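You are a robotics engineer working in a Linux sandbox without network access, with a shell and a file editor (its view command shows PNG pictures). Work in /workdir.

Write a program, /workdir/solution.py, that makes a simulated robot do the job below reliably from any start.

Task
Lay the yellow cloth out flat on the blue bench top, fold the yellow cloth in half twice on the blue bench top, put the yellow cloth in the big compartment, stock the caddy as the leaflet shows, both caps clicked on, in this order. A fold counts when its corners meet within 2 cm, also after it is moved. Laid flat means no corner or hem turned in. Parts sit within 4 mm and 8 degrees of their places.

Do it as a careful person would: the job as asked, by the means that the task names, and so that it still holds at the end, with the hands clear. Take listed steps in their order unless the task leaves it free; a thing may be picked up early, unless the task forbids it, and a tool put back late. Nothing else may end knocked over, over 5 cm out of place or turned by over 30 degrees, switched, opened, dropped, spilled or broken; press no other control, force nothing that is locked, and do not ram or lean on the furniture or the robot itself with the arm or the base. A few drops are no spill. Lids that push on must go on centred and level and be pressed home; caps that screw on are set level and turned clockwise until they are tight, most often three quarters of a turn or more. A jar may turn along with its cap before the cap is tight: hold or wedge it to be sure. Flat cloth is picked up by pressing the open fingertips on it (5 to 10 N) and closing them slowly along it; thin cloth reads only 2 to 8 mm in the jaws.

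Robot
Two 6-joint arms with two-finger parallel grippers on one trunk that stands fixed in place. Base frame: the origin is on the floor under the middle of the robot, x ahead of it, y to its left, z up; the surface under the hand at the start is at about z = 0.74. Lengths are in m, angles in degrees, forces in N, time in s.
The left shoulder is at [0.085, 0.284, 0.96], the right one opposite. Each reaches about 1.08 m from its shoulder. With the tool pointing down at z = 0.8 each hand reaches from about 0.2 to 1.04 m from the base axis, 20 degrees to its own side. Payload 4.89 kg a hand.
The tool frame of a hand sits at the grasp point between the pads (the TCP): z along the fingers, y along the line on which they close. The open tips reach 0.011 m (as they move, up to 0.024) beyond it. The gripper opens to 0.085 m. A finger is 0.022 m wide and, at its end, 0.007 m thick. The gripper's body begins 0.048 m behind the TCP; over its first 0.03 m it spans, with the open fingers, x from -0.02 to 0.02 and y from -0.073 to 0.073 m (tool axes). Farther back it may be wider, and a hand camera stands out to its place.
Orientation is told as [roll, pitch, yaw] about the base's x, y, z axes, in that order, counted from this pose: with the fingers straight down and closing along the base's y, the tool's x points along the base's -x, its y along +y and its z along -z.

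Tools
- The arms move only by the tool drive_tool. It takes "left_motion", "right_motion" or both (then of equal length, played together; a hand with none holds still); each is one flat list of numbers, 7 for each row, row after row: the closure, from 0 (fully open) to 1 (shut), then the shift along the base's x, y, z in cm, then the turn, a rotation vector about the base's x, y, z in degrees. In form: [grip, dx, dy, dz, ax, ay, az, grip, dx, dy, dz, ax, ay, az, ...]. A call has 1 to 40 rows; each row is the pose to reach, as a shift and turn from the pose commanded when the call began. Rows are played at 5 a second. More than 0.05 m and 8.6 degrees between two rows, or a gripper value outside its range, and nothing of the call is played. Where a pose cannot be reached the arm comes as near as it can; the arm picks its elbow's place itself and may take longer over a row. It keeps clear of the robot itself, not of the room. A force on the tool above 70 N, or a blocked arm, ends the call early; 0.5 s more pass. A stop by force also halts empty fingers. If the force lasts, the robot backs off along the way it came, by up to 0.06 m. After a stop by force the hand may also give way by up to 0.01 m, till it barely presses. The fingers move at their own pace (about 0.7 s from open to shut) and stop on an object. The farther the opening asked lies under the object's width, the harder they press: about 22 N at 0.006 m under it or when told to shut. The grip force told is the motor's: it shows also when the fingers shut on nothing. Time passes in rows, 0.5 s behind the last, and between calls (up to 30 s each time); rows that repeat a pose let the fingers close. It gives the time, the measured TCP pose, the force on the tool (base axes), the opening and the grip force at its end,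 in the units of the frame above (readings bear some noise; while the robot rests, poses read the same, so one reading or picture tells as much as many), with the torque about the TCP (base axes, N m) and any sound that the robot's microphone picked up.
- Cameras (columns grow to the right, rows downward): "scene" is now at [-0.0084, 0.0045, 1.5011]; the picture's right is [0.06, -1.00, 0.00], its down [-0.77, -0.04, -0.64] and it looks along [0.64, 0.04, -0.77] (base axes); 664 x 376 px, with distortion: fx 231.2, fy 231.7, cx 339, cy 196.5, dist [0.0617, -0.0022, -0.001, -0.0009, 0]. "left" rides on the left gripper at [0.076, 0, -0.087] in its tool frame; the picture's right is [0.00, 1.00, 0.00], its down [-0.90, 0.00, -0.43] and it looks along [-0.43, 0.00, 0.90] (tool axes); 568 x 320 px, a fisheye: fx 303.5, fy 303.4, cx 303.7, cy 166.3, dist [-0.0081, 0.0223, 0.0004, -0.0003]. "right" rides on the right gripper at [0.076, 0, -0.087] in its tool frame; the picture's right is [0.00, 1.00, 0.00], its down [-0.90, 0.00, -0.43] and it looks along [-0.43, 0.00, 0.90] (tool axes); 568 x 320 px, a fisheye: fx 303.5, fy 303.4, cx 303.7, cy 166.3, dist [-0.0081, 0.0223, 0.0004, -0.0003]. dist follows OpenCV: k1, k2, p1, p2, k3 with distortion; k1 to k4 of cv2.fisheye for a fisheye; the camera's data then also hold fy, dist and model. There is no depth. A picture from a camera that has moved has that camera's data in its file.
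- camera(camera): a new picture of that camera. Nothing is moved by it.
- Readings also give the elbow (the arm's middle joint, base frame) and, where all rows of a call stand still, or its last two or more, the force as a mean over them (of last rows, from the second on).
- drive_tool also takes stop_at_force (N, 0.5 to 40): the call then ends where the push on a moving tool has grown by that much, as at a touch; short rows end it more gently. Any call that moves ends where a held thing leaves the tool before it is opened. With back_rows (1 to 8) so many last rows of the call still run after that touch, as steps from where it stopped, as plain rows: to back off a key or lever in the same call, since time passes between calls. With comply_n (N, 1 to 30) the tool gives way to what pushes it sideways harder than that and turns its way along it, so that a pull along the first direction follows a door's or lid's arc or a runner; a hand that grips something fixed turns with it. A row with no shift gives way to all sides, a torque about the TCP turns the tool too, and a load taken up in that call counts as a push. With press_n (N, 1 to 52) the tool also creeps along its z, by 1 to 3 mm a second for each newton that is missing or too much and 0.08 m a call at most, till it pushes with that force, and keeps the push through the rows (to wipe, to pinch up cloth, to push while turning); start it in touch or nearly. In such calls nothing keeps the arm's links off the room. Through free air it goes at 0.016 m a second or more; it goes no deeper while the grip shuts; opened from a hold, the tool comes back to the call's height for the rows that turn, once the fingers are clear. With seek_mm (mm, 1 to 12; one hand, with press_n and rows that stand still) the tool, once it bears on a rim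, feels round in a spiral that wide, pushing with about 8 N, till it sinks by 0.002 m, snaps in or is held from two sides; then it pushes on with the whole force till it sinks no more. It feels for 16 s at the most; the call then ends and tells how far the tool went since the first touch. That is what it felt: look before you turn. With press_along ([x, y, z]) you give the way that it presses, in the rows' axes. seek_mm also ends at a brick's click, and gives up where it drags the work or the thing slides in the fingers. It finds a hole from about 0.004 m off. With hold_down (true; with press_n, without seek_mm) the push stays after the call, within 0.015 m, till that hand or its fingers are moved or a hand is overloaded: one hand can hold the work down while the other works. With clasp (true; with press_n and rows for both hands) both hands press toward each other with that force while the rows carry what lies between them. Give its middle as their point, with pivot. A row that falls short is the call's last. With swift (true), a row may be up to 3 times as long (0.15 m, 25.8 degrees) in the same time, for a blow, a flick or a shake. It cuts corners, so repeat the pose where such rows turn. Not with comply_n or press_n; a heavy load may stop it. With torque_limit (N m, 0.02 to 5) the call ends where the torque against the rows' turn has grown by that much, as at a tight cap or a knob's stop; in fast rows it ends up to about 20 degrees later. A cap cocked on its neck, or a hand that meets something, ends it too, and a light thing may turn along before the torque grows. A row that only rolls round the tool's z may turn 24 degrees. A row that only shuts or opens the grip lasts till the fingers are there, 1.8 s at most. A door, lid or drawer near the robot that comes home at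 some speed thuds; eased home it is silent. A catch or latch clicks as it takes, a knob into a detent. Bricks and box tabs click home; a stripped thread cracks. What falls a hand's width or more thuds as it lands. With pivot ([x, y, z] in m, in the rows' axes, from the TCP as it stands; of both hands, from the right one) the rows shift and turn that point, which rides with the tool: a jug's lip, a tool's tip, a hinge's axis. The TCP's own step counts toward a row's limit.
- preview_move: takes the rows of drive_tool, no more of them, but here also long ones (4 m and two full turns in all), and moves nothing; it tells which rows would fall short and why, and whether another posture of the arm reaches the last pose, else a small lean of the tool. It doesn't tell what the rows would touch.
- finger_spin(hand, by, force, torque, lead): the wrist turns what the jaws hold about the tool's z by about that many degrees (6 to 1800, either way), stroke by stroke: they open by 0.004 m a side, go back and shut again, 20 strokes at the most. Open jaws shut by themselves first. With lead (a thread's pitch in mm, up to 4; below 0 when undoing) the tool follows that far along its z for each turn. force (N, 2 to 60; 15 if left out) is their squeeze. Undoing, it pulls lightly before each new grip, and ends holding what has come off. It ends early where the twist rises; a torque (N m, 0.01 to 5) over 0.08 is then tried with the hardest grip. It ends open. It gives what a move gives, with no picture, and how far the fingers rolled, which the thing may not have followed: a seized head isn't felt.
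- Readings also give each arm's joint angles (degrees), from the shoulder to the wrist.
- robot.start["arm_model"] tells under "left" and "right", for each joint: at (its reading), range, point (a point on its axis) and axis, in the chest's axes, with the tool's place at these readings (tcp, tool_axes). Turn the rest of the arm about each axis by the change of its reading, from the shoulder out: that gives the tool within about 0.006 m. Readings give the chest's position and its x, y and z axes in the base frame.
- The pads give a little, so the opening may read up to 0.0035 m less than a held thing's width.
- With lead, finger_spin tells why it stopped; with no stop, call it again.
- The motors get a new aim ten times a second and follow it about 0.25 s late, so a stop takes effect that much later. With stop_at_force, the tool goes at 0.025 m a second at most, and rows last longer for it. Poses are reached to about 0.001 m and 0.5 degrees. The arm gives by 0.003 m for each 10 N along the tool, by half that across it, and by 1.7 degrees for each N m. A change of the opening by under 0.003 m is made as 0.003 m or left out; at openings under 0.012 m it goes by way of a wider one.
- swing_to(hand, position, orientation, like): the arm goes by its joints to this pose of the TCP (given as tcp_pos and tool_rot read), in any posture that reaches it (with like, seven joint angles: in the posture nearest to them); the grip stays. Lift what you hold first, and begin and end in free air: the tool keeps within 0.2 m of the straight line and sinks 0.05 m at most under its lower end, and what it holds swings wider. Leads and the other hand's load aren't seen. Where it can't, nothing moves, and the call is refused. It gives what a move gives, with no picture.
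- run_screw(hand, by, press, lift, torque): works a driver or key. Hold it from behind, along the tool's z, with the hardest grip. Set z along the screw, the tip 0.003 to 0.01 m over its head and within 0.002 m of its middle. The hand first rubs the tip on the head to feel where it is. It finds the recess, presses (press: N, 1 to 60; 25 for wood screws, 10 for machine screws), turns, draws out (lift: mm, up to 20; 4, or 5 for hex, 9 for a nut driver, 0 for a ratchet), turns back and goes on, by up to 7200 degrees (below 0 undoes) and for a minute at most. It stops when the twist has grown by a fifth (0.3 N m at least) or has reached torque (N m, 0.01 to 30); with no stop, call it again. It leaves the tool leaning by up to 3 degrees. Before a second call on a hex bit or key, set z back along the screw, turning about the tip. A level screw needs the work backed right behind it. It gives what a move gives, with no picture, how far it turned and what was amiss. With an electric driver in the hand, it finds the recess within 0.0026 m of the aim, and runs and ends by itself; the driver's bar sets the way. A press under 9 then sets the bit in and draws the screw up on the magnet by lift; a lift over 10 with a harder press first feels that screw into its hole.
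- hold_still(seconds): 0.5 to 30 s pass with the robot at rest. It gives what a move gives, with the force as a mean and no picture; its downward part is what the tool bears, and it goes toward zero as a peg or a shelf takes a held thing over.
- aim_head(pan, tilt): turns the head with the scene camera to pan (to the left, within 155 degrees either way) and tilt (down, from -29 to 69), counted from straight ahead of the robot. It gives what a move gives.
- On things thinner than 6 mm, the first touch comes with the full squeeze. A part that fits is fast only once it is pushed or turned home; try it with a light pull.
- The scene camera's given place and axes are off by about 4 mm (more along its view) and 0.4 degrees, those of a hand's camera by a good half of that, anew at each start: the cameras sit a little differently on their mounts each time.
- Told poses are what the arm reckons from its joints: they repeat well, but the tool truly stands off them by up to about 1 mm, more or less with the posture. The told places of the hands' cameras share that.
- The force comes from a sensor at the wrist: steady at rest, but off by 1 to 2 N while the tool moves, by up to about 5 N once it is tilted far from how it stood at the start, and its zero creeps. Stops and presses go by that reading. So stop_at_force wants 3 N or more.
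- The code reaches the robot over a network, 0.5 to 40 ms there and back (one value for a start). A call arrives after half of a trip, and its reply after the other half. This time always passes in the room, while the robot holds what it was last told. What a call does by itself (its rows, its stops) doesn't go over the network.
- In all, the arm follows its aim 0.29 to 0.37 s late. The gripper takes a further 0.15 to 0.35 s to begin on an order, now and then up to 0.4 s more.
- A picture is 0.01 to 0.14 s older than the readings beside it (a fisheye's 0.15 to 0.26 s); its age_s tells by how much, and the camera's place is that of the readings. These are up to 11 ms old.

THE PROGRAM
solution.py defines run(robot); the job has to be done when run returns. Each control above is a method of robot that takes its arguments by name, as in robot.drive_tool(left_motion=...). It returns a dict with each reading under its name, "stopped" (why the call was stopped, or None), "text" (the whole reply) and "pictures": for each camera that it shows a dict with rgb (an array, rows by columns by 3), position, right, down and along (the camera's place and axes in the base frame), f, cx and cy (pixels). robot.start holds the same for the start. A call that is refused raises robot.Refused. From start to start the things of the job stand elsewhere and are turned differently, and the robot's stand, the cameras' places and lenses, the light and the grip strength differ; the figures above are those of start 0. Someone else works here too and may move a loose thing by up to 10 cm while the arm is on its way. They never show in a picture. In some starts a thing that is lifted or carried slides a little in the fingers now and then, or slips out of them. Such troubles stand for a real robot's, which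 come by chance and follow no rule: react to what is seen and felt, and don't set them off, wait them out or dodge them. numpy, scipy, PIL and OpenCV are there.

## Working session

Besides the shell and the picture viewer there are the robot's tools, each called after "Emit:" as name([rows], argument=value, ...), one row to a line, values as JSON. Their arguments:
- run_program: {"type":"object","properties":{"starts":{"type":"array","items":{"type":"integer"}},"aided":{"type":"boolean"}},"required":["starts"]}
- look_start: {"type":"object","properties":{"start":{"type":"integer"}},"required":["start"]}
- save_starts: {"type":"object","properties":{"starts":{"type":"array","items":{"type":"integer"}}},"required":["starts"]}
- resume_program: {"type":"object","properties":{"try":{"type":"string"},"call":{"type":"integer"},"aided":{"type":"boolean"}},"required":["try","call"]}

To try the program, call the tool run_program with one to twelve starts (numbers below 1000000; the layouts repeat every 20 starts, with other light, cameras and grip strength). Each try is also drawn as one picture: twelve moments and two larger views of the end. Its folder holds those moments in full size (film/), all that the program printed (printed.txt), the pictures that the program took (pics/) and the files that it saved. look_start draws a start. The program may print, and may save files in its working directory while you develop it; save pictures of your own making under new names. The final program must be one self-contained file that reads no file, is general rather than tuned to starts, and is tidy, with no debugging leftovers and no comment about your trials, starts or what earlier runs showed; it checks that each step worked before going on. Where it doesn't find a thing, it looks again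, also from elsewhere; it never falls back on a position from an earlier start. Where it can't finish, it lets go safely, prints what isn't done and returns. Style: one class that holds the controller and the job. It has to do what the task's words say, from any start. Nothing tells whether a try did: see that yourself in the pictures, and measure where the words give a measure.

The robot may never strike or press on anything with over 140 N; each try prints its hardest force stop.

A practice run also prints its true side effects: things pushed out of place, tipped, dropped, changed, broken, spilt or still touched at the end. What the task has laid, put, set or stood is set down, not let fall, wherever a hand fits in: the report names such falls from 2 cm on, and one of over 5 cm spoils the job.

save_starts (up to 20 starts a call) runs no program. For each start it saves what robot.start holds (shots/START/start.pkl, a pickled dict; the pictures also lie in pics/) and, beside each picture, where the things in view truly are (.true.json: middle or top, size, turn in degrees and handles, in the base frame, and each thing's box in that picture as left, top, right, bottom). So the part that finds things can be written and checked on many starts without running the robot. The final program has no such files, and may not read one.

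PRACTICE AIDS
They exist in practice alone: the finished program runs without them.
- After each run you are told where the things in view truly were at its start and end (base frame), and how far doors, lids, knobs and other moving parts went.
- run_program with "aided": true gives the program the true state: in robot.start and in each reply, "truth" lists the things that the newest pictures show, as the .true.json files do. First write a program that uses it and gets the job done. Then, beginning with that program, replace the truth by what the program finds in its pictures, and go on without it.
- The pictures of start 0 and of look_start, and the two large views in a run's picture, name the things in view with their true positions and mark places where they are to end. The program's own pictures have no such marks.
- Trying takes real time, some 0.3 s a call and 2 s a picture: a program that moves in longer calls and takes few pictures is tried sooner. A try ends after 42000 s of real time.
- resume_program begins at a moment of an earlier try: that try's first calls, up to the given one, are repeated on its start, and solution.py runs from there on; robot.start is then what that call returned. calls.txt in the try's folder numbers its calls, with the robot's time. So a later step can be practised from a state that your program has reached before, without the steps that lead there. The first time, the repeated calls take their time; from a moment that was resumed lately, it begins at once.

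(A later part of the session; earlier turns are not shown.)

```bash
cd /workdir && wc -l src/* && ls dev | head -100
```

```text
   93 src/00_head.py
  247 src/10_geom.py
  203 src/20_clothvis.py
  104 src/25_caddyvis.py
  161 src/30_parts.py
  145 src/40_motion.py
  490 src/50_cloth.py
  301 src/60_stock.py
   36 src/80_job.py
    4 src/90_main.py
 1784 total
base.py
cam.py
common.py
cv.py
e1.py
e10.py
e11.py
e12.py
e13.py
e2.py
e3.py
e4.py
e5.py
e6.py
e7.py
e8.py
e9.py
ed.py
fv.py
jaw.py
jaw2.py
mont.py
off.py
pm.py
rs.sh
showc.py
sm.py
sv.py
tail.py
tv.py
x1.py
x10.py
x11.py
x12.py
x13.py
x14.py
x15.py
x16.py
x17.py
x18.py
x19.py
x2.py
x20.py
x21.py
x22.py
x23.py
x24.py
x25.py
x26.py
x27.py
x28.py
x3.py
x4.py
x5.py
x6.py
x7.py
x8.py
x9.py
```

```bash
cd /workdir && cat src/50_cloth*
```

```text
    # ------------------------------------------------------------ looking at the cloth

    def spot_cloth(self, view):
        """The cloth's middle and breadth, roughly, in one picture."""
        mask = cloth_mask(from_above(view, self.free_grid, BENCH_Z + 0.005), self.free_grid.step)
        if mask.sum() * self.free_grid.step ** 2 < 0.003:
            return None
        points = self.free_grid.xy[mask]
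        return (points.min(0) + points.max(0)) / 2, float(np.ptp(points, axis=0).max())

    def search_cloth(self):
        """Look for the cloth with the head, then with each hand."""
        self.park(*HANDS)
        found = self.spot_cloth(self.look("scene"))
        for hand, x in itertools.product(HANDS[::-1], (0.45, 0.7)):
            found = found or self.spot_cloth(self.view_from(hand, np.array([x, 0.25 * SIDE[hand]]), 0.4))
        return found

    def view_cloth(self, aside):
        """A picture from straight above, a little to one side, with the left hand out of the way."""
        centre, breadth = self.cloth_at
        height = float(np.clip(1.6 * breadth, 0.33, 0.5))
        rot = leaned(yawed(-90), way(90), CAMERA_TILT)
        pos = xyz(centre + height * np.array([aside, -0.21]), BENCH_Z + height) - rot.apply(CAMERA_AT)
        goals = {"right": (pos, within_reach("right", pos, rot), 0.0)}
        if self.pos["left"][1] < centre[1] + 0.35:
            goals["left"] = np.array([0.45, centre[1] + 0.45, 1.05]), yawed(0), 0.0
        self.travel(goals, 0.9)
        return self.look("right")

    def survey_cloth(self):
        """The cloth as two pictures show it; looks again from elsewhere if it isn't where it was left."""
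        for _ in range(4):
            self.cloth_at = self.cloth_at or self.search_cloth()
            if self.cloth_at is None:
                return None
            first, (centre, breadth) = self.view_cloth(-0.16), self.cloth_at
            self.cloth_at = self.spot_cloth(first)
            if self.cloth_at and abs(self.cloth_at[0][1] - centre[1]) + (self.cloth_at[1] - breadth) / 2 < 0.045:
                cloth = see_cloth([first, self.view_cloth(0.16)], self.cloth_at[0])
                if cloth:
                    return cloth
        return None

    def choose_zone(self):
        """The middle of a free piece of bench, near the robot, to lay the cloth on."""
        grid = self.free_grid
        self.free = ndimage.binary_closing(self.free, iterations=3)
        for pose in self.parts.values():
            self.free &= np.linalg.norm(grid.xy - pose[0][:2], axis=-1) > 0.04
        overhung = self.free | np.roll(self.free, -round(0.03 / grid.step), 0)
        margin = ndimage.distance_transform_cdt(np.pad(overhung, 1))[1:-1, 1:-1] * grid.step - CLOTH / 2
        worth = np.minimum(margin, 0.085) - 0.25 * np.linalg.norm(grid.xy, axis=-1)
        best = np.unravel_index(np.argmax(worth), grid.shape)
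        self.zone = grid.xy[best]
        self.bench_edge = grid.xy[np.flatnonzero(~self.free[:best[0], best[1]]).max(initial=0), best[1], 0] + 0.014
        self.feel_edge()
        return margin[best] > 0

    def feel_edge(self):
        """Find the bench's near edge more exactly, by touching it with the right hand's shut fingers."""
        start = np.array([self.bench_edge - 0.036, -0.16, BENCH_Z + TIP - 0.008])
        self.travel({"right": (start + 0.02 * UP, yawed(0), 1.0)}, 0.9)
        if self.move("right", start, step=0.004, stop_at_force=4):
            self.move("right", start + [0.04, 0, 0], step=0.0013, stop_at_force=3)
            if self.reading["stopped"]:
                self.bench_edge = self.measured("right")[0][0] + 0.011
        self.follow({"right": (start,)}, {"right": (start + 0.08 * UP,)}, step=0.02)

    # ------------------------------------------------------------ handling the cloth

    def tip_of(self, hand):
        return self.pos[hand] - TIP * self.rot[hand].apply(UP)

    def has_cloth(self, hand):
        return self.grip[hand] == 1.0 and self.gap(hand) > 0.0007

    def pinch_turns(self, grasps, turn=0.0):
        """For {hand: (spot, closing direction, opening)}, rotations that keep the hands clear, also after a turn."""
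        obstacles, choices = self.obstacles(), {}
        for hand, (spot, closing, opening) in grasps.items():
            tip, choices[hand] = xyz(spot, self.floor_at(spot) + 0.004), []
            near = obstacles[np.linalg.norm(obstacles[:, :2] - spot, axis=1) < 0.25]
            for flip, pitch in itertools.product((-90, 90), (0, -6, 6, -12, 12, -20, 20)):
                wanted = yawed(heading(closing) + flip) * pitched(pitch)
                pos, rot = tips_at(hand, tip, wanted)
                wrist = wrap(heading(closing) + flip - arm_heading(hand, pos))
                cost = (pitch / 25) ** 2 + math.degrees((rot * wanted.inv()).magnitude()) / 8 + abs(wrist) / 1000
                if max(abs(wrist), abs(wrist + turn)) < 150 and (
                        len(near) == 0 or hand_clearance(near, pos, rot, opening) > 0.006):
                    choices[hand].append((cost, pos, rot, opening))
        best = (3.0, None)
        for chosen in itertools.product(*choices.values()):
            cost = sum(choice[0] for choice in chosen)
            if len(chosen) == 2 and cost < best[0]:
                room = min(hand_clearance(hand_points(*a[1:], 4), *b[1:]) for a, b in (chosen, chosen[::-1]))
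                cost += 40 * max(0.038 - room, 0) + 3 * (room < 0.015)
            if cost < best[0]:
                best = cost, {hand: choice[2] for hand, choice in zip(grasps, chosen)}
        return best[1]

    def pinch_pose(self, grasp, rot, up, layers, gap=None):
        """The pose of a hand over its grasp. At a side of several layers it leans, so that the outer finger
        sweeps the bench while the inner one stays where it pins them."""
        spot, outward, opening = grasp
        floor, gap = self.floor_at(spot) + up, gap or opening
        if not layers:
            return xyz(spot, floor) + TIP * rot.apply(UP), rot
        lean = leaned(yawed(0), -outward, math.degrees(math.atan2(layers * (CLOTH_THICK + 0.0003), opening)))
        pin = xyz(spot - outward * opening / 2, floor + layers * CLOTH_THICK)
        return pin + lean.apply(xyz(outward * gap / 2, 0) + tip_reach(gap) * rot.apply(UP)), lean * rot

    def closing_rows(self, hand, grasp, rot, layers, slide):
        """Rows that shut a hand from where it stands: step by step on several layers, else after a slide."""
        opening = grasp[2]
        if not layers:
            steps = [(opening, share) for share in ((0, 0, 0, 0.5, 1, 1) if slide.any() else (0, 0))] + [(0, 1)] * 2
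            return [(closure(gap), self.pos[hand] + share * slide, rot) for gap, share in steps]
        gaps = np.linspace(opening, 0.0145, math.floor((opening - 0.0145) / 0.0032) + 1)
        asked = [opening] * 2 + list(np.repeat(gaps[1:], 2)) + [0] * 4
        reached = [opening] * 2 + list(np.linspace(opening, gaps[-1], 2 * len(gaps) - 1)) + [0.01, 0.006, 0.006]
        return [(closure(ask), *self.pinch_pose(grasp, rot, 0, layers, gap)) for ask, gap in zip(asked, reached)]

    def pinch(self, grasps, rots, unmoved=None, gather=0.0, layers=0):
        """Press the open hands on the cloth, slide them together by a length, shut them and lift them a little.

        With a survey given, the hands shut only if the cloth still lies as surveyed."""
        middle = np.mean([spot for spot, _, _ in grasps.values()], 0)

        def station(hands, up, opening=True):
            return {hand: (*self.pinch_pose(grasps[hand], rots[hand], up, layers), closure(grasps[hand][2]) if opening else None)
                    for hand in hands}

        if not self.travel(station(grasps, 0.05), 0.9):
            return False
        empty = list(grasps)
        for attempt in range(2):
            self.follow(station(empty, 0.015), step=0.02)
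            if not self.follow(station(empty, 0.0025 if layers else 0.004), step=0.005):
                break
            if unmoved and not attempt and any(has_moved(unmoved, self.look(hand), grasps[hand][0]) for hand in empty):
                break
            self.drive({hand: self.closing_rows(hand, grasps[hand], rots[hand], layers, xyz(gather * unit(middle - grasps[hand][0]), 0))
                        for hand in empty}, press_n=7 + 2 * attempt, press_along=[0, 0, -1])
            self.follow({hand: (self.tip_of(hand) + 0.025 * UP + TIP * rots[hand].apply(UP), rots[hand]) for hand in empty},
                        step=0.012)
            empty = [hand for hand in grasps if not self.has_cloth(hand)]
            if not empty:
                return True
            self.follow(station(empty, 0.025))
        self.follow(station(grasps, 0.01, opening=False), step=0.012)
        self.let_go(grasps)
        return False

    def let_go(self, hands, opening=0.04):
        """Open the hands and lift them clear; cloth that is still held up is first brought down on the free bench."""
        tips = {hand: self.tip_of(hand) for hand in hands}
        if any(self.has_cloth(hand) and (tip[2] > BENCH_Z + 0.04 or tip[0] < self.bench_edge + 0.03) for hand, tip in tips.items()):
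            shift = xyz(self.zone - np.mean(list(tips.values()), 0)[:2], 0)
            self.carry(*({hand: tips_at(hand, xyz(tip + share * shift, max(tip[2], 0.9)), self.rot[hand])
                          for hand, tip in tips.items()} for share in (0, 1)))
            self.carry({hand: tips_at(hand, xyz(self.tip_of(hand), BENCH_Z + 0.015), self.rot[hand]) for hand in hands})
        self.open_and_leave(hands, opening)

    def open_and_leave(self, hands, opening, onward=(0, 0)):
        self.follow({hand: (None, None, closure(opening)) for hand in hands})
        self.follow(*({hand: (self.pos[hand] + xyz(onward, up),) for hand in hands} for up in (0.01, 0.06)), step=0.015)

    def carry(self, *stations, step=0.03):
        """Follow stations with the cloth; if a hand loses it on the way, go on with the other."""
        for station in [None] + [stations[-1]] * 2:
            if self.follow(*(stations if station is None else [station]), step=step):
                return True
            if max(np.linalg.norm(self.force(hand)) for hand in stations[0]) > 15:
                break
        return False

    def swing_cloth(self, middle, line, height):
        """Lift the held cloth and take both hands, as one, to a middle, with the left toward a heading."""
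        tips, rots = {hand: self.tip_of(hand) for hand in HANDS}, dict(self.rot)
        start = (tips["left"] + tips["right"]) / 2
        turn = wrap(line - heading(tips["left"] - tips["right"]))
        stations = []
        for share in np.linspace(0, 1, 5):
            z = min(height, start[2] + 0.13 + 1.5 * share * (height - start[2]))
            centre, rot = xyz(start + share * (xyz(middle, 0) - start), z), yawed(share * turn)
            stations.append({hand: tips_at(hand, centre + xyz(rot.apply(tips[hand] - start), 0), rot * rots[hand])
                             for hand in HANDS})
        return self.carry(*stations), {hand: yawed(turn) * rots[hand] for hand in HANDS}

    def pull_taut(self):
        """Draw the hands apart till the cloth between them is straight."""
        line = unit(self.tip_of("left") - self.tip_of("right"))
        more = line * (0.37 - dist(self.tip_of("left"), self.tip_of("right"))) / 2
        self.follow({hand: (self.pos[hand] + SIDE[hand] * more,) for hand in HANDS}, step=0.0013, stop_at_force=3)
        tension = max((self.force("right") - self.force("left")) @ line / 2, 0)
        self.follow({hand: (self.pos[hand] - SIDE[hand] * line * (0.001 + 0.0005 * tension),) for hand in HANDS})

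    def lay_down(self, ends, rots, forward, path, floor=BENCH_Z):
        """Lower the hanging cloth while drawing it forward, so that it trails flat behind the hands."""
        stations = [{hand: tips_at(hand, xyz(end - back * forward, floor + up), leaned(rots[hand], -forward, lean))
                     for hand, end in ends.items()} for back, up, lean in path]
        return self.carry(stations[0]) and self.carry(*stations[1:], step=0.02 if path[0][1] > 0.25 else 0.012)

    def over_edge(self, end):
        """Where the cloth waits, still over the bench, before it is drawn over the near edge to a place."""
        return np.array([self.bench_edge + 0.12, end[1]])

    def edge_path(self, end, height):
        """The way out past the bench's near edge, down, and on to a place; the edge smooths what trails over it."""
        back = end[0] - self.bench_edge
        upright = max(back - 0.15, 0.015)
        return (back + 0.06, height, 10), (back + 0.06, 0.04, 30), (back, 0.018, 30), (upright, 0.015, 0), (0, 0.013, 0)

    def pair_ends(self, middle, line):
        half = way(line) * dist(self.tip_of("left")[:2], self.tip_of("right")[:2]) / 2
        return {hand: middle + SIDE[hand] * half for hand in HANDS}

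    # ------------------------------------------------------------ laying the cloth flat

    def point_grasp(self, cloth, corner):
        """A pinch across a pointed place, short of its tip, where both fingers find cloth."""
        closing = across(corner.inward)
        for depth in np.arange(0.016 + 0.014 * (corner.odds > 0.2), 0.045, 0.002):
            spot = corner.at + depth * corner.inward
            if read_map(cloth.grid, cloth.mask, [spot + 0.024 * closing, spot - 0.024 * closing]).min() > 0.5:
                return spot, closing, 0.045
        return corner.at + 0.028 * corner.inward, closing, 0.06

    def hem_grasp(self, cloth, corner, other, outward):
        """A pinch across a straight piece of hem, near a corner but clear of its tip; None if there is no such piece."""
        line = unit(other - corner)
        along, out = (cloth.edge - corner) @ line, (cloth.edge - corner) @ outward
        for inset in np.arange(0.03, 0.075, 0.006):
            hem = out[(np.abs(out) < 0.04) & (np.abs(along - inset) < 0.011)]
            if len(hem) and np.ptp(hem) < 0.006:
                return corner + inset * line + (hem.max() - 0.015) * outward, outward, 0.04
        return None

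    def cloth_holds(self, cloth, tried, crosswise):
        """Ways to hold the cloth with both hands: their worth, the grasps, the side's outward direction, if it is a hem."""
        sides = []
        if cloth.quad and cloth.spread > 0.72:
            ends = [SimpleNamespace(at=at, odds=max(corner.odds * (dist(corner.at, at) < 0.015) for corner in cloth.corners))
                    for at in cloth.quad.corners]
            sides = [(ends[k], ends[(k + step) % 4], True) for k in range(4) for step in (1, -1)]
        for a, b, is_side in sides + [(a, b, False) for a, b in itertools.permutations(cloth.corners, 2)]:
            apart, hem, line = dist(a.at, b.at), runs_along(cloth, a.at, b.at), unit(a.at - b.at)
            if apart < 0.14 or line[1] < -0.25:
                continue
            outward = across(line) * np.sign(across(line) @ (a.at - cloth.centre))
            worth = (a.odds + 0.06 + 0.3 * is_side) * (b.odds + 0.06 + 0.3 * is_side) * (1 + 2 * hem ** 2)
            worth *= 0.15 + math.exp(-((CLOTH - apart) / 0.05) ** 2) if cloth.spread > 0.6 else min(apart, 0.24)
            worth *= (0.05 if apart > 1.05 * CLOTH else 1) * (1 + 0.3 * line[1] + 0.1 * line[0])
            worth *= 4 ** -(hem * outward @ self.laid_toward) * (0.1 + line[0] ** 2 if crosswise else 1)
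            worth *= 0.4 ** sum(dist(corner.at, spot) < 0.04 for corner in (a, b) for spot in tried)
            grasps = [self.hem_grasp(cloth, one.at, other.at, outward) for one, other in ((a, b), (b, a))]
            true_hem = hem > 0.9 and abs(apart / CLOTH - 0.97) < 0.06 and min(a.odds, b.odds) > 0.25
            if all(grasps) and (true_hem or is_side and hem > 0.7 and 0.8 < apart / CLOTH < 1.06):
                yield worth * (10 if cloth.spread > 0.72 else 1.5), grasps, outward, True
            elif not is_side:
                yield worth, [self.point_grasp(cloth, corner) for corner in (a, b)], outward, False

    def choose_hold(self, cloth, tried, crosswise):
        """The best hold within reach: grasps, rotations, which way to lay the cloth the same side up, and if it is a hem.

        A hold that is crosswise to the last one opens the folds which that one kept."""
        holds = sorted(self.cloth_holds(cloth, tried, crosswise), key=lambda hold: -hold[0])
        for _, (left, right), outward, by_hem in holds[:10]:
            grasps, turn = {"left": left, "right": right}, wrap(90 - heading(left[0] - right[0]))
            on_bench = read_map(self.free_grid, self.free, [left[0], right[0]]).min() > 0.5
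            rots = on_bench and self.pinch_turns(grasps, turn)
            if rots and self.can_travel({hand: self.pinch_pose(grasps[hand], rots[hand], 0, 0) for hand in HANDS}, 0.9):
                return grasps, rots, way(0 if way(heading(outward) + turn)[0] > 0 else 180), by_hem
        return None

    def iron(self, strokes, rots):
        """Press the shut fingertips lightly on the cloth and stroke it out, for {hand: (start, stroke)}."""
        self.follow(*({hand: (*tips_at(hand, xyz(start, BENCH_Z + up), rots[hand]), 1.0) for hand, (start, _) in strokes.items()}
                      for up in (0.04, 0.03, 0.004)), step=0.012)
        self.drive({hand: [(1.0, self.pos[hand] + share * xyz(stroke, 0), self.rot[hand])
                           for share in (0, 0, 0, 0, 0.25, 0.5, 0.75, 1)] for hand, (_, stroke) in strokes.items()},
                   press_n=4, press_along=[0, 0, -1])
        self.follow({hand: (self.pos[hand] + 0.06 * UP,) for hand in strokes}, step=0.02)

    def iron_corner(self, cloth, corner, blunt):
        """Stroke out a curled corner with the right hand."""
        outward = unit(corner - cloth.centre)
        start = corner - (blunt + 0.014) * outward
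        rots = self.pinch_turns({"right": (start, outward, 0.0)})
        if rots and self.travel({"right": (*tips_at("right", xyz(start, BENCH_Z + 0.05), rots["right"]), 1.0)}, 0.9):
            self.iron({"right": (start, (blunt + 0.018) * outward)}, rots)

    def spread_out(self, forward, by_hem):
        """Hang the pinched cloth between the hands and lay it on the free piece of bench, the held side leading."""
        path = LAY_BY_HEM if by_hem else LAY_BY_POINTS
        back, up, _ = path[0]
        end = self.zone + forward * (CLOTH / 2 - HEM_BITE)
        lifted, rots = self.swing_cloth(self.over_edge(end) if forward[0] > 0 else end - back * forward, 90, BENCH_Z + up)
        if lifted and all(map(self.has_cloth, HANDS)):
            self.pull_taut()
        if forward[0] > 0:
            held = all(map(self.has_cloth, HANDS))
            path = self.edge_path(end, up) + path[-1:] if held else ((end[0] - self.over_edge(end)[0], up, 0),) + path[-2:]
        laid = lifted and self.lay_down(self.pair_ends(end, 90), rots, forward, path)
        self.let_go(HANDS, 0.045)
        if laid and by_hem:
            self.iron({hand: (self.tip_of(hand)[:2] + 0.008 * forward, 0.042 * forward + [0, 0.004 * SIDE[hand]])
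                       for hand in HANDS}, dict(self.rot))
        self.cloth_at, self.laid_toward = (self.zone, CLOTH + 0.03), forward

    def shake_out(self, cloth, tried):
        """Lift the cloth by one place with one hand and draw it out on the free piece of bench."""
        corners = sorted(cloth.corners, key=lambda corner: sum(dist(corner.at, spot) < 0.04 for spot in tried) - corner.odds)
        for corner in corners:
            hand = "right" if corner.at[1] < self.zone[1] + 0.3 else "left"
            grasps = {hand: self.point_grasp(cloth, corner)}
            rots = self.pinch_turns(grasps)
            if rots:
                break
        else:
            return
        tried.append(corner.at)
        if self.pinch(grasps, rots):
            self.carry({hand: tips_at(hand, xyz(self.tip_of(hand), BENCH_Z + 0.46), rots[hand])})
            self.lay_down({hand: self.zone - [0.13, 0]}, rots, way(180), LAY_BY_ONE_POINT)
            self.let_go([hand])
            self.cloth_at, self.laid_toward = (self.zone + [0.05, 0], 0.4), np.zeros(2)
            tried.clear()

    def lay_flat(self):
        """Spread the cloth again and again till it lies flat; gives its survey."""
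        tried, widest, stalls, by_hems, ironed = [], 0.0, 0, 0, False
        for _ in range(LAYS):
            cloth = self.survey_cloth()
            if cloth is None or (self.zone is None and not self.choose_zone()):
                return None
            if is_flat(cloth, max(by_hems - 1, 0)):
                return cloth
            ironed = bool(curled_corners(cloth)) and not ironed
            if ironed:
                for corner in curled_corners(cloth):
                    self.iron_corner(cloth, *corner)
                continue
            crosswise = cloth.spread < widest + 0.03 if cloth.spread < 0.93 else by_hems in (3, 4)
            stalls = 0 if cloth.spread > min(widest + 0.06, 0.72) else stalls + 1
            widest = max(widest, cloth.spread)
            plan = self.choose_hold(cloth, tried, crosswise) if stalls < 3 else None
            if plan is None:
                self.shake_out(cloth, tried)
                widest, stalls = 0.0, 0
            elif self.pinch(*plan[:2], gather=0.0 if plan[3] else 0.012):
                self.spread_out(*plan[2:])
                by_hems += plan[3]
                tried.clear()
            else:
                tried += [spot for spot, _, _ in plan[0].values()]
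        return None

    # ------------------------------------------------------------ folding and stowing the cloth

    def overhang_spot(self):
        """Where the halved cloth's open corner is to overhang, so that the scooping hand keeps clear of the parts."""
        obstacles = self.obstacles()
        for aside in (0.11, 0.09, 0.07, 0.05):
            hem = np.array([self.bench_edge - SCOOP_TRACK, self.zone[1] + aside])
            if hand_clearance(obstacles, *scoop_pose(scoop_path(hem)[1], SCOOP_OPENING), SCOOP_OPENING) > 0.012:
                break
        return np.array([self.bench_edge - OVERHANG, hem[1]])

    def fold_once(self, cloth):
        """Lift the cloth by the middles of its left and right side, and draw it on over the bench's edge so that
        the halves lie on each other."""
        corners = corners_from(cloth, way(90))
        middles = corners[:2].mean(0), corners[2:].mean(0)
        line, forward = unit(middles[0] - middles[1]), way(STRIP_HEADING - 90)
        grasps = {hand: (middle - SIDE[hand] * 0.015 * line + 0.001 * across(line), across(line), 0.045)
                  for hand, middle in zip(HANDS, middles)}
        rots = self.pinch_turns(grasps, wrap(STRIP_HEADING - heading(line)))
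        if not (rots and self.pinch(grasps, rots, cloth)):
            return
        end, height = self.overhang_spot() - CLOTH / 2 * way(STRIP_HEADING) + TRAIL * forward, CLOTH / 2 + 0.03
        lifted, rots = self.swing_cloth(self.over_edge(end), STRIP_HEADING, BENCH_Z + height)
        if lifted and all(map(self.has_cloth, HANDS)) and self.lay_down(
                self.pair_ends(end, STRIP_HEADING), rots, forward, self.edge_path(end, height)):
            self.open_and_leave(HANDS, 0.026, 0.025 * forward)
        else:
            self.let_go(HANDS)
        self.cloth_at = end - 0.06 * forward, CLOTH

    def scoop(self, hem):
        """Take both layers of an overhanging corner by their faces; tells if the right hand has them."""
        path = [{"right": (*scoop_pose(tip, SCOOP_OPENING), closure(SCOOP_OPENING))} for tip in scoop_path(hem)]
        if not (self.travel(path[0], 0.9) and self.follow(*path[1:], step=0.005, stop_at_force=8)):
            return False
        self.follow(*({"right": (*scoop_pose(scoop_path(hem)[-1], max(gap, 0.006)), closure(gap))}
                      for gap in (0.07, 0.058, 0.046, 0.035, 0.025, 0.015, 0.015, 0, 0)), step=0.02)
        return self.gap("right") > 1.6 * CLOTH_THICK

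    def unscoop(self, hem):
        path = scoop_path(hem)
        self.follow({"right": scoop_pose(path[-1], 0.006)},
                    *({"right": (*scoop_pose(tip, 0.04), closure(0.04))} for tip in (path[-1], path[-1], path[0])), step=0.01)

    def fold_again(self, cloth):
        """Take the halved cloth by both corners of its left end, and lay them on those of its right end."""
        crease = corners_from(cloth, way(90))[[0, 3]]
        outward = unit(crease[0] - crease[1])
        near = across(outward)
        ends = {hand: [reach_of(cloth, crease.mean(0) + inset * near, side * outward, 0.008) for side in (1, -1)]
                for hand, inset in (("left", 0.016), ("right", 0.105))}
        hem = crossing(ends["right"][0], near, np.array([self.bench_edge - SCOOP_TRACK, 0]), way(90))
        grasps = {"left": (ends["left"][0] + (END_OPENING / 2 - END_BITE) * outward, outward, END_OPENING)}
        rots = {hand: yawed(heading(outward) + 90 * SIDE[hand]) for hand in HANDS}
        self.travel({"left": (xyz(crease[0] + [0.06, 0.2], 1.0), rots["left"])}, 1.0)
        scooped = self.scoop(hem)
        starts = {"right": self.tip_of("right")[:2]}
        upright = tips_at("right", xyz(starts["right"] - 0.013 * outward - 0.003 * near, BENCH_Z + 0.012), leaned(rots["right"], -near, 4))
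        if not (scooped and self.follow({"right": upright}) and self.pinch(grasps, rots, layers=2)):
            self.park("left")
            self.unscoop(hem)
            return
        starts["left"] = self.tip_of("left")[:2]
        stations = [{} for _ in FOLD_ARC]
        for hand, (end, goal) in ends.items():
            length = dist(end, goal) - 2 * (end - starts[hand]) @ outward + (0.0 if hand == "left" else -0.006)
            for station, (share, up, roll, lean) in zip(stations, FOLD_ARC):
                rot = leaned(rots[hand], outward, roll) if hand == "right" else leaned(rots[hand], near, lean)
                tip = xyz(starts[hand] - share * length * outward, BENCH_Z + up + 0.012 * abs(rot.apply([0, 1, 0])[2]))
                station[hand] = tips_at(hand, tip, rot)
        if self.carry(*stations, step=0.012):
            self.open_and_leave(HANDS, 0.024, -0.035 * outward)
        else:
            self.let_go(HANDS)
        self.cloth_at = crease[1] + CLOTH / 4 * (outward + near), 0.2

    def stow(self, cloth):
        """Draw the folded cloth by its outer fold over the caddy's wall into the big compartment.

        It is never hung up, for its inner layers would slide out."""
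        corners = corners_from(cloth, way(90))
        facing, lead = unit(corners[:2].sum(0) - corners[2:].sum(0)), across(self.far_side())
        start = reach_of(cloth, corners.mean(0), facing) + (FOLD_OPENING / 2 - FOLD_BITE) * facing
        grasps, rots = {"left": (start, facing, FOLD_OPENING)}, {"left": yawed(heading(facing) - 90)}
        self.park("right")
        if not self.pinch(grasps, rots, cloth, layers=4):
            return
        wall, middle = self.caddy[:2] - CADDY_HALF[0] * lead, placed(self.caddy, COMPARTMENT_AT)
        first, last = start - AXLE * facing, wall - (AXLE + 0.06) * lead
        track = bezier(first, first + 0.05 * facing, last - 0.06 * lead, last, count=24)
        ways = np.vstack([unit(track[2:] - track[:-2]), lead])
        bend = track[1:] + AXLE * ways
        heights = np.interp((wall - bend) @ lead, (0.06, 0.14), (CADDY_RIM + 0.035, BENCH_Z + 0.022))
        tips = [*np.c_[bend, heights], xyz(wall + 0.05 * lead, CADDY_RIM + 0.03), xyz(middle - 0.03 * lead, CADDY_RIM + 0.015),
                xyz(middle + 0.04 * lead, CADDY_FLOOR + 0.018), xyz(middle + 0.062 * lead, CADDY_FLOOR + 0.01)]
        if self.carry(*({"left": tips_at("left", tip, yawed(heading(forward) - 90))}
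                        for tip, forward in itertools.zip_longest(tips, ways, fillvalue=lead)), step=0.012):
            self.open_and_leave(["left"], 0.024)
        else:
            self.let_go(["left"])
        self.cloth_at = middle, 0.2

    def is_stowed(self, cloth):
        return np.abs(seen_from(self.caddy, cloth.edge) - COMPARTMENT_AT).max() < COMPARTMENT_HALF + 0.008

    def work_on(self, cloth, step, was_ready, is_done):
        """Do a step on the cloth, again if it left the cloth as it was; gives the survey that shows it done, or None."""
        for _ in range(4):
            step(cloth)
            cloth = self.survey_cloth()
            if cloth and is_done(cloth):
                return cloth
            if not (cloth and was_ready(cloth)):
                break
        return None

    def put_cloth_away(self):
        """Lay the cloth flat, fold it twice and stow it, from the beginning again if a fold fails; tells if it is done."""
        stages = ((self.fold_once, lambda cloth: is_flat(cloth, LAYS), is_halved), (self.fold_again, is_halved, is_quartered),
                  (self.stow, is_quartered, self.is_stowed))
        for _ in range(3):
            cloth = self.lay_flat()
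            if cloth is None:
                break
            for stage in stages:
                cloth = cloth and self.work_on(cloth, *stage)
            if cloth:
                return True
        return False
```

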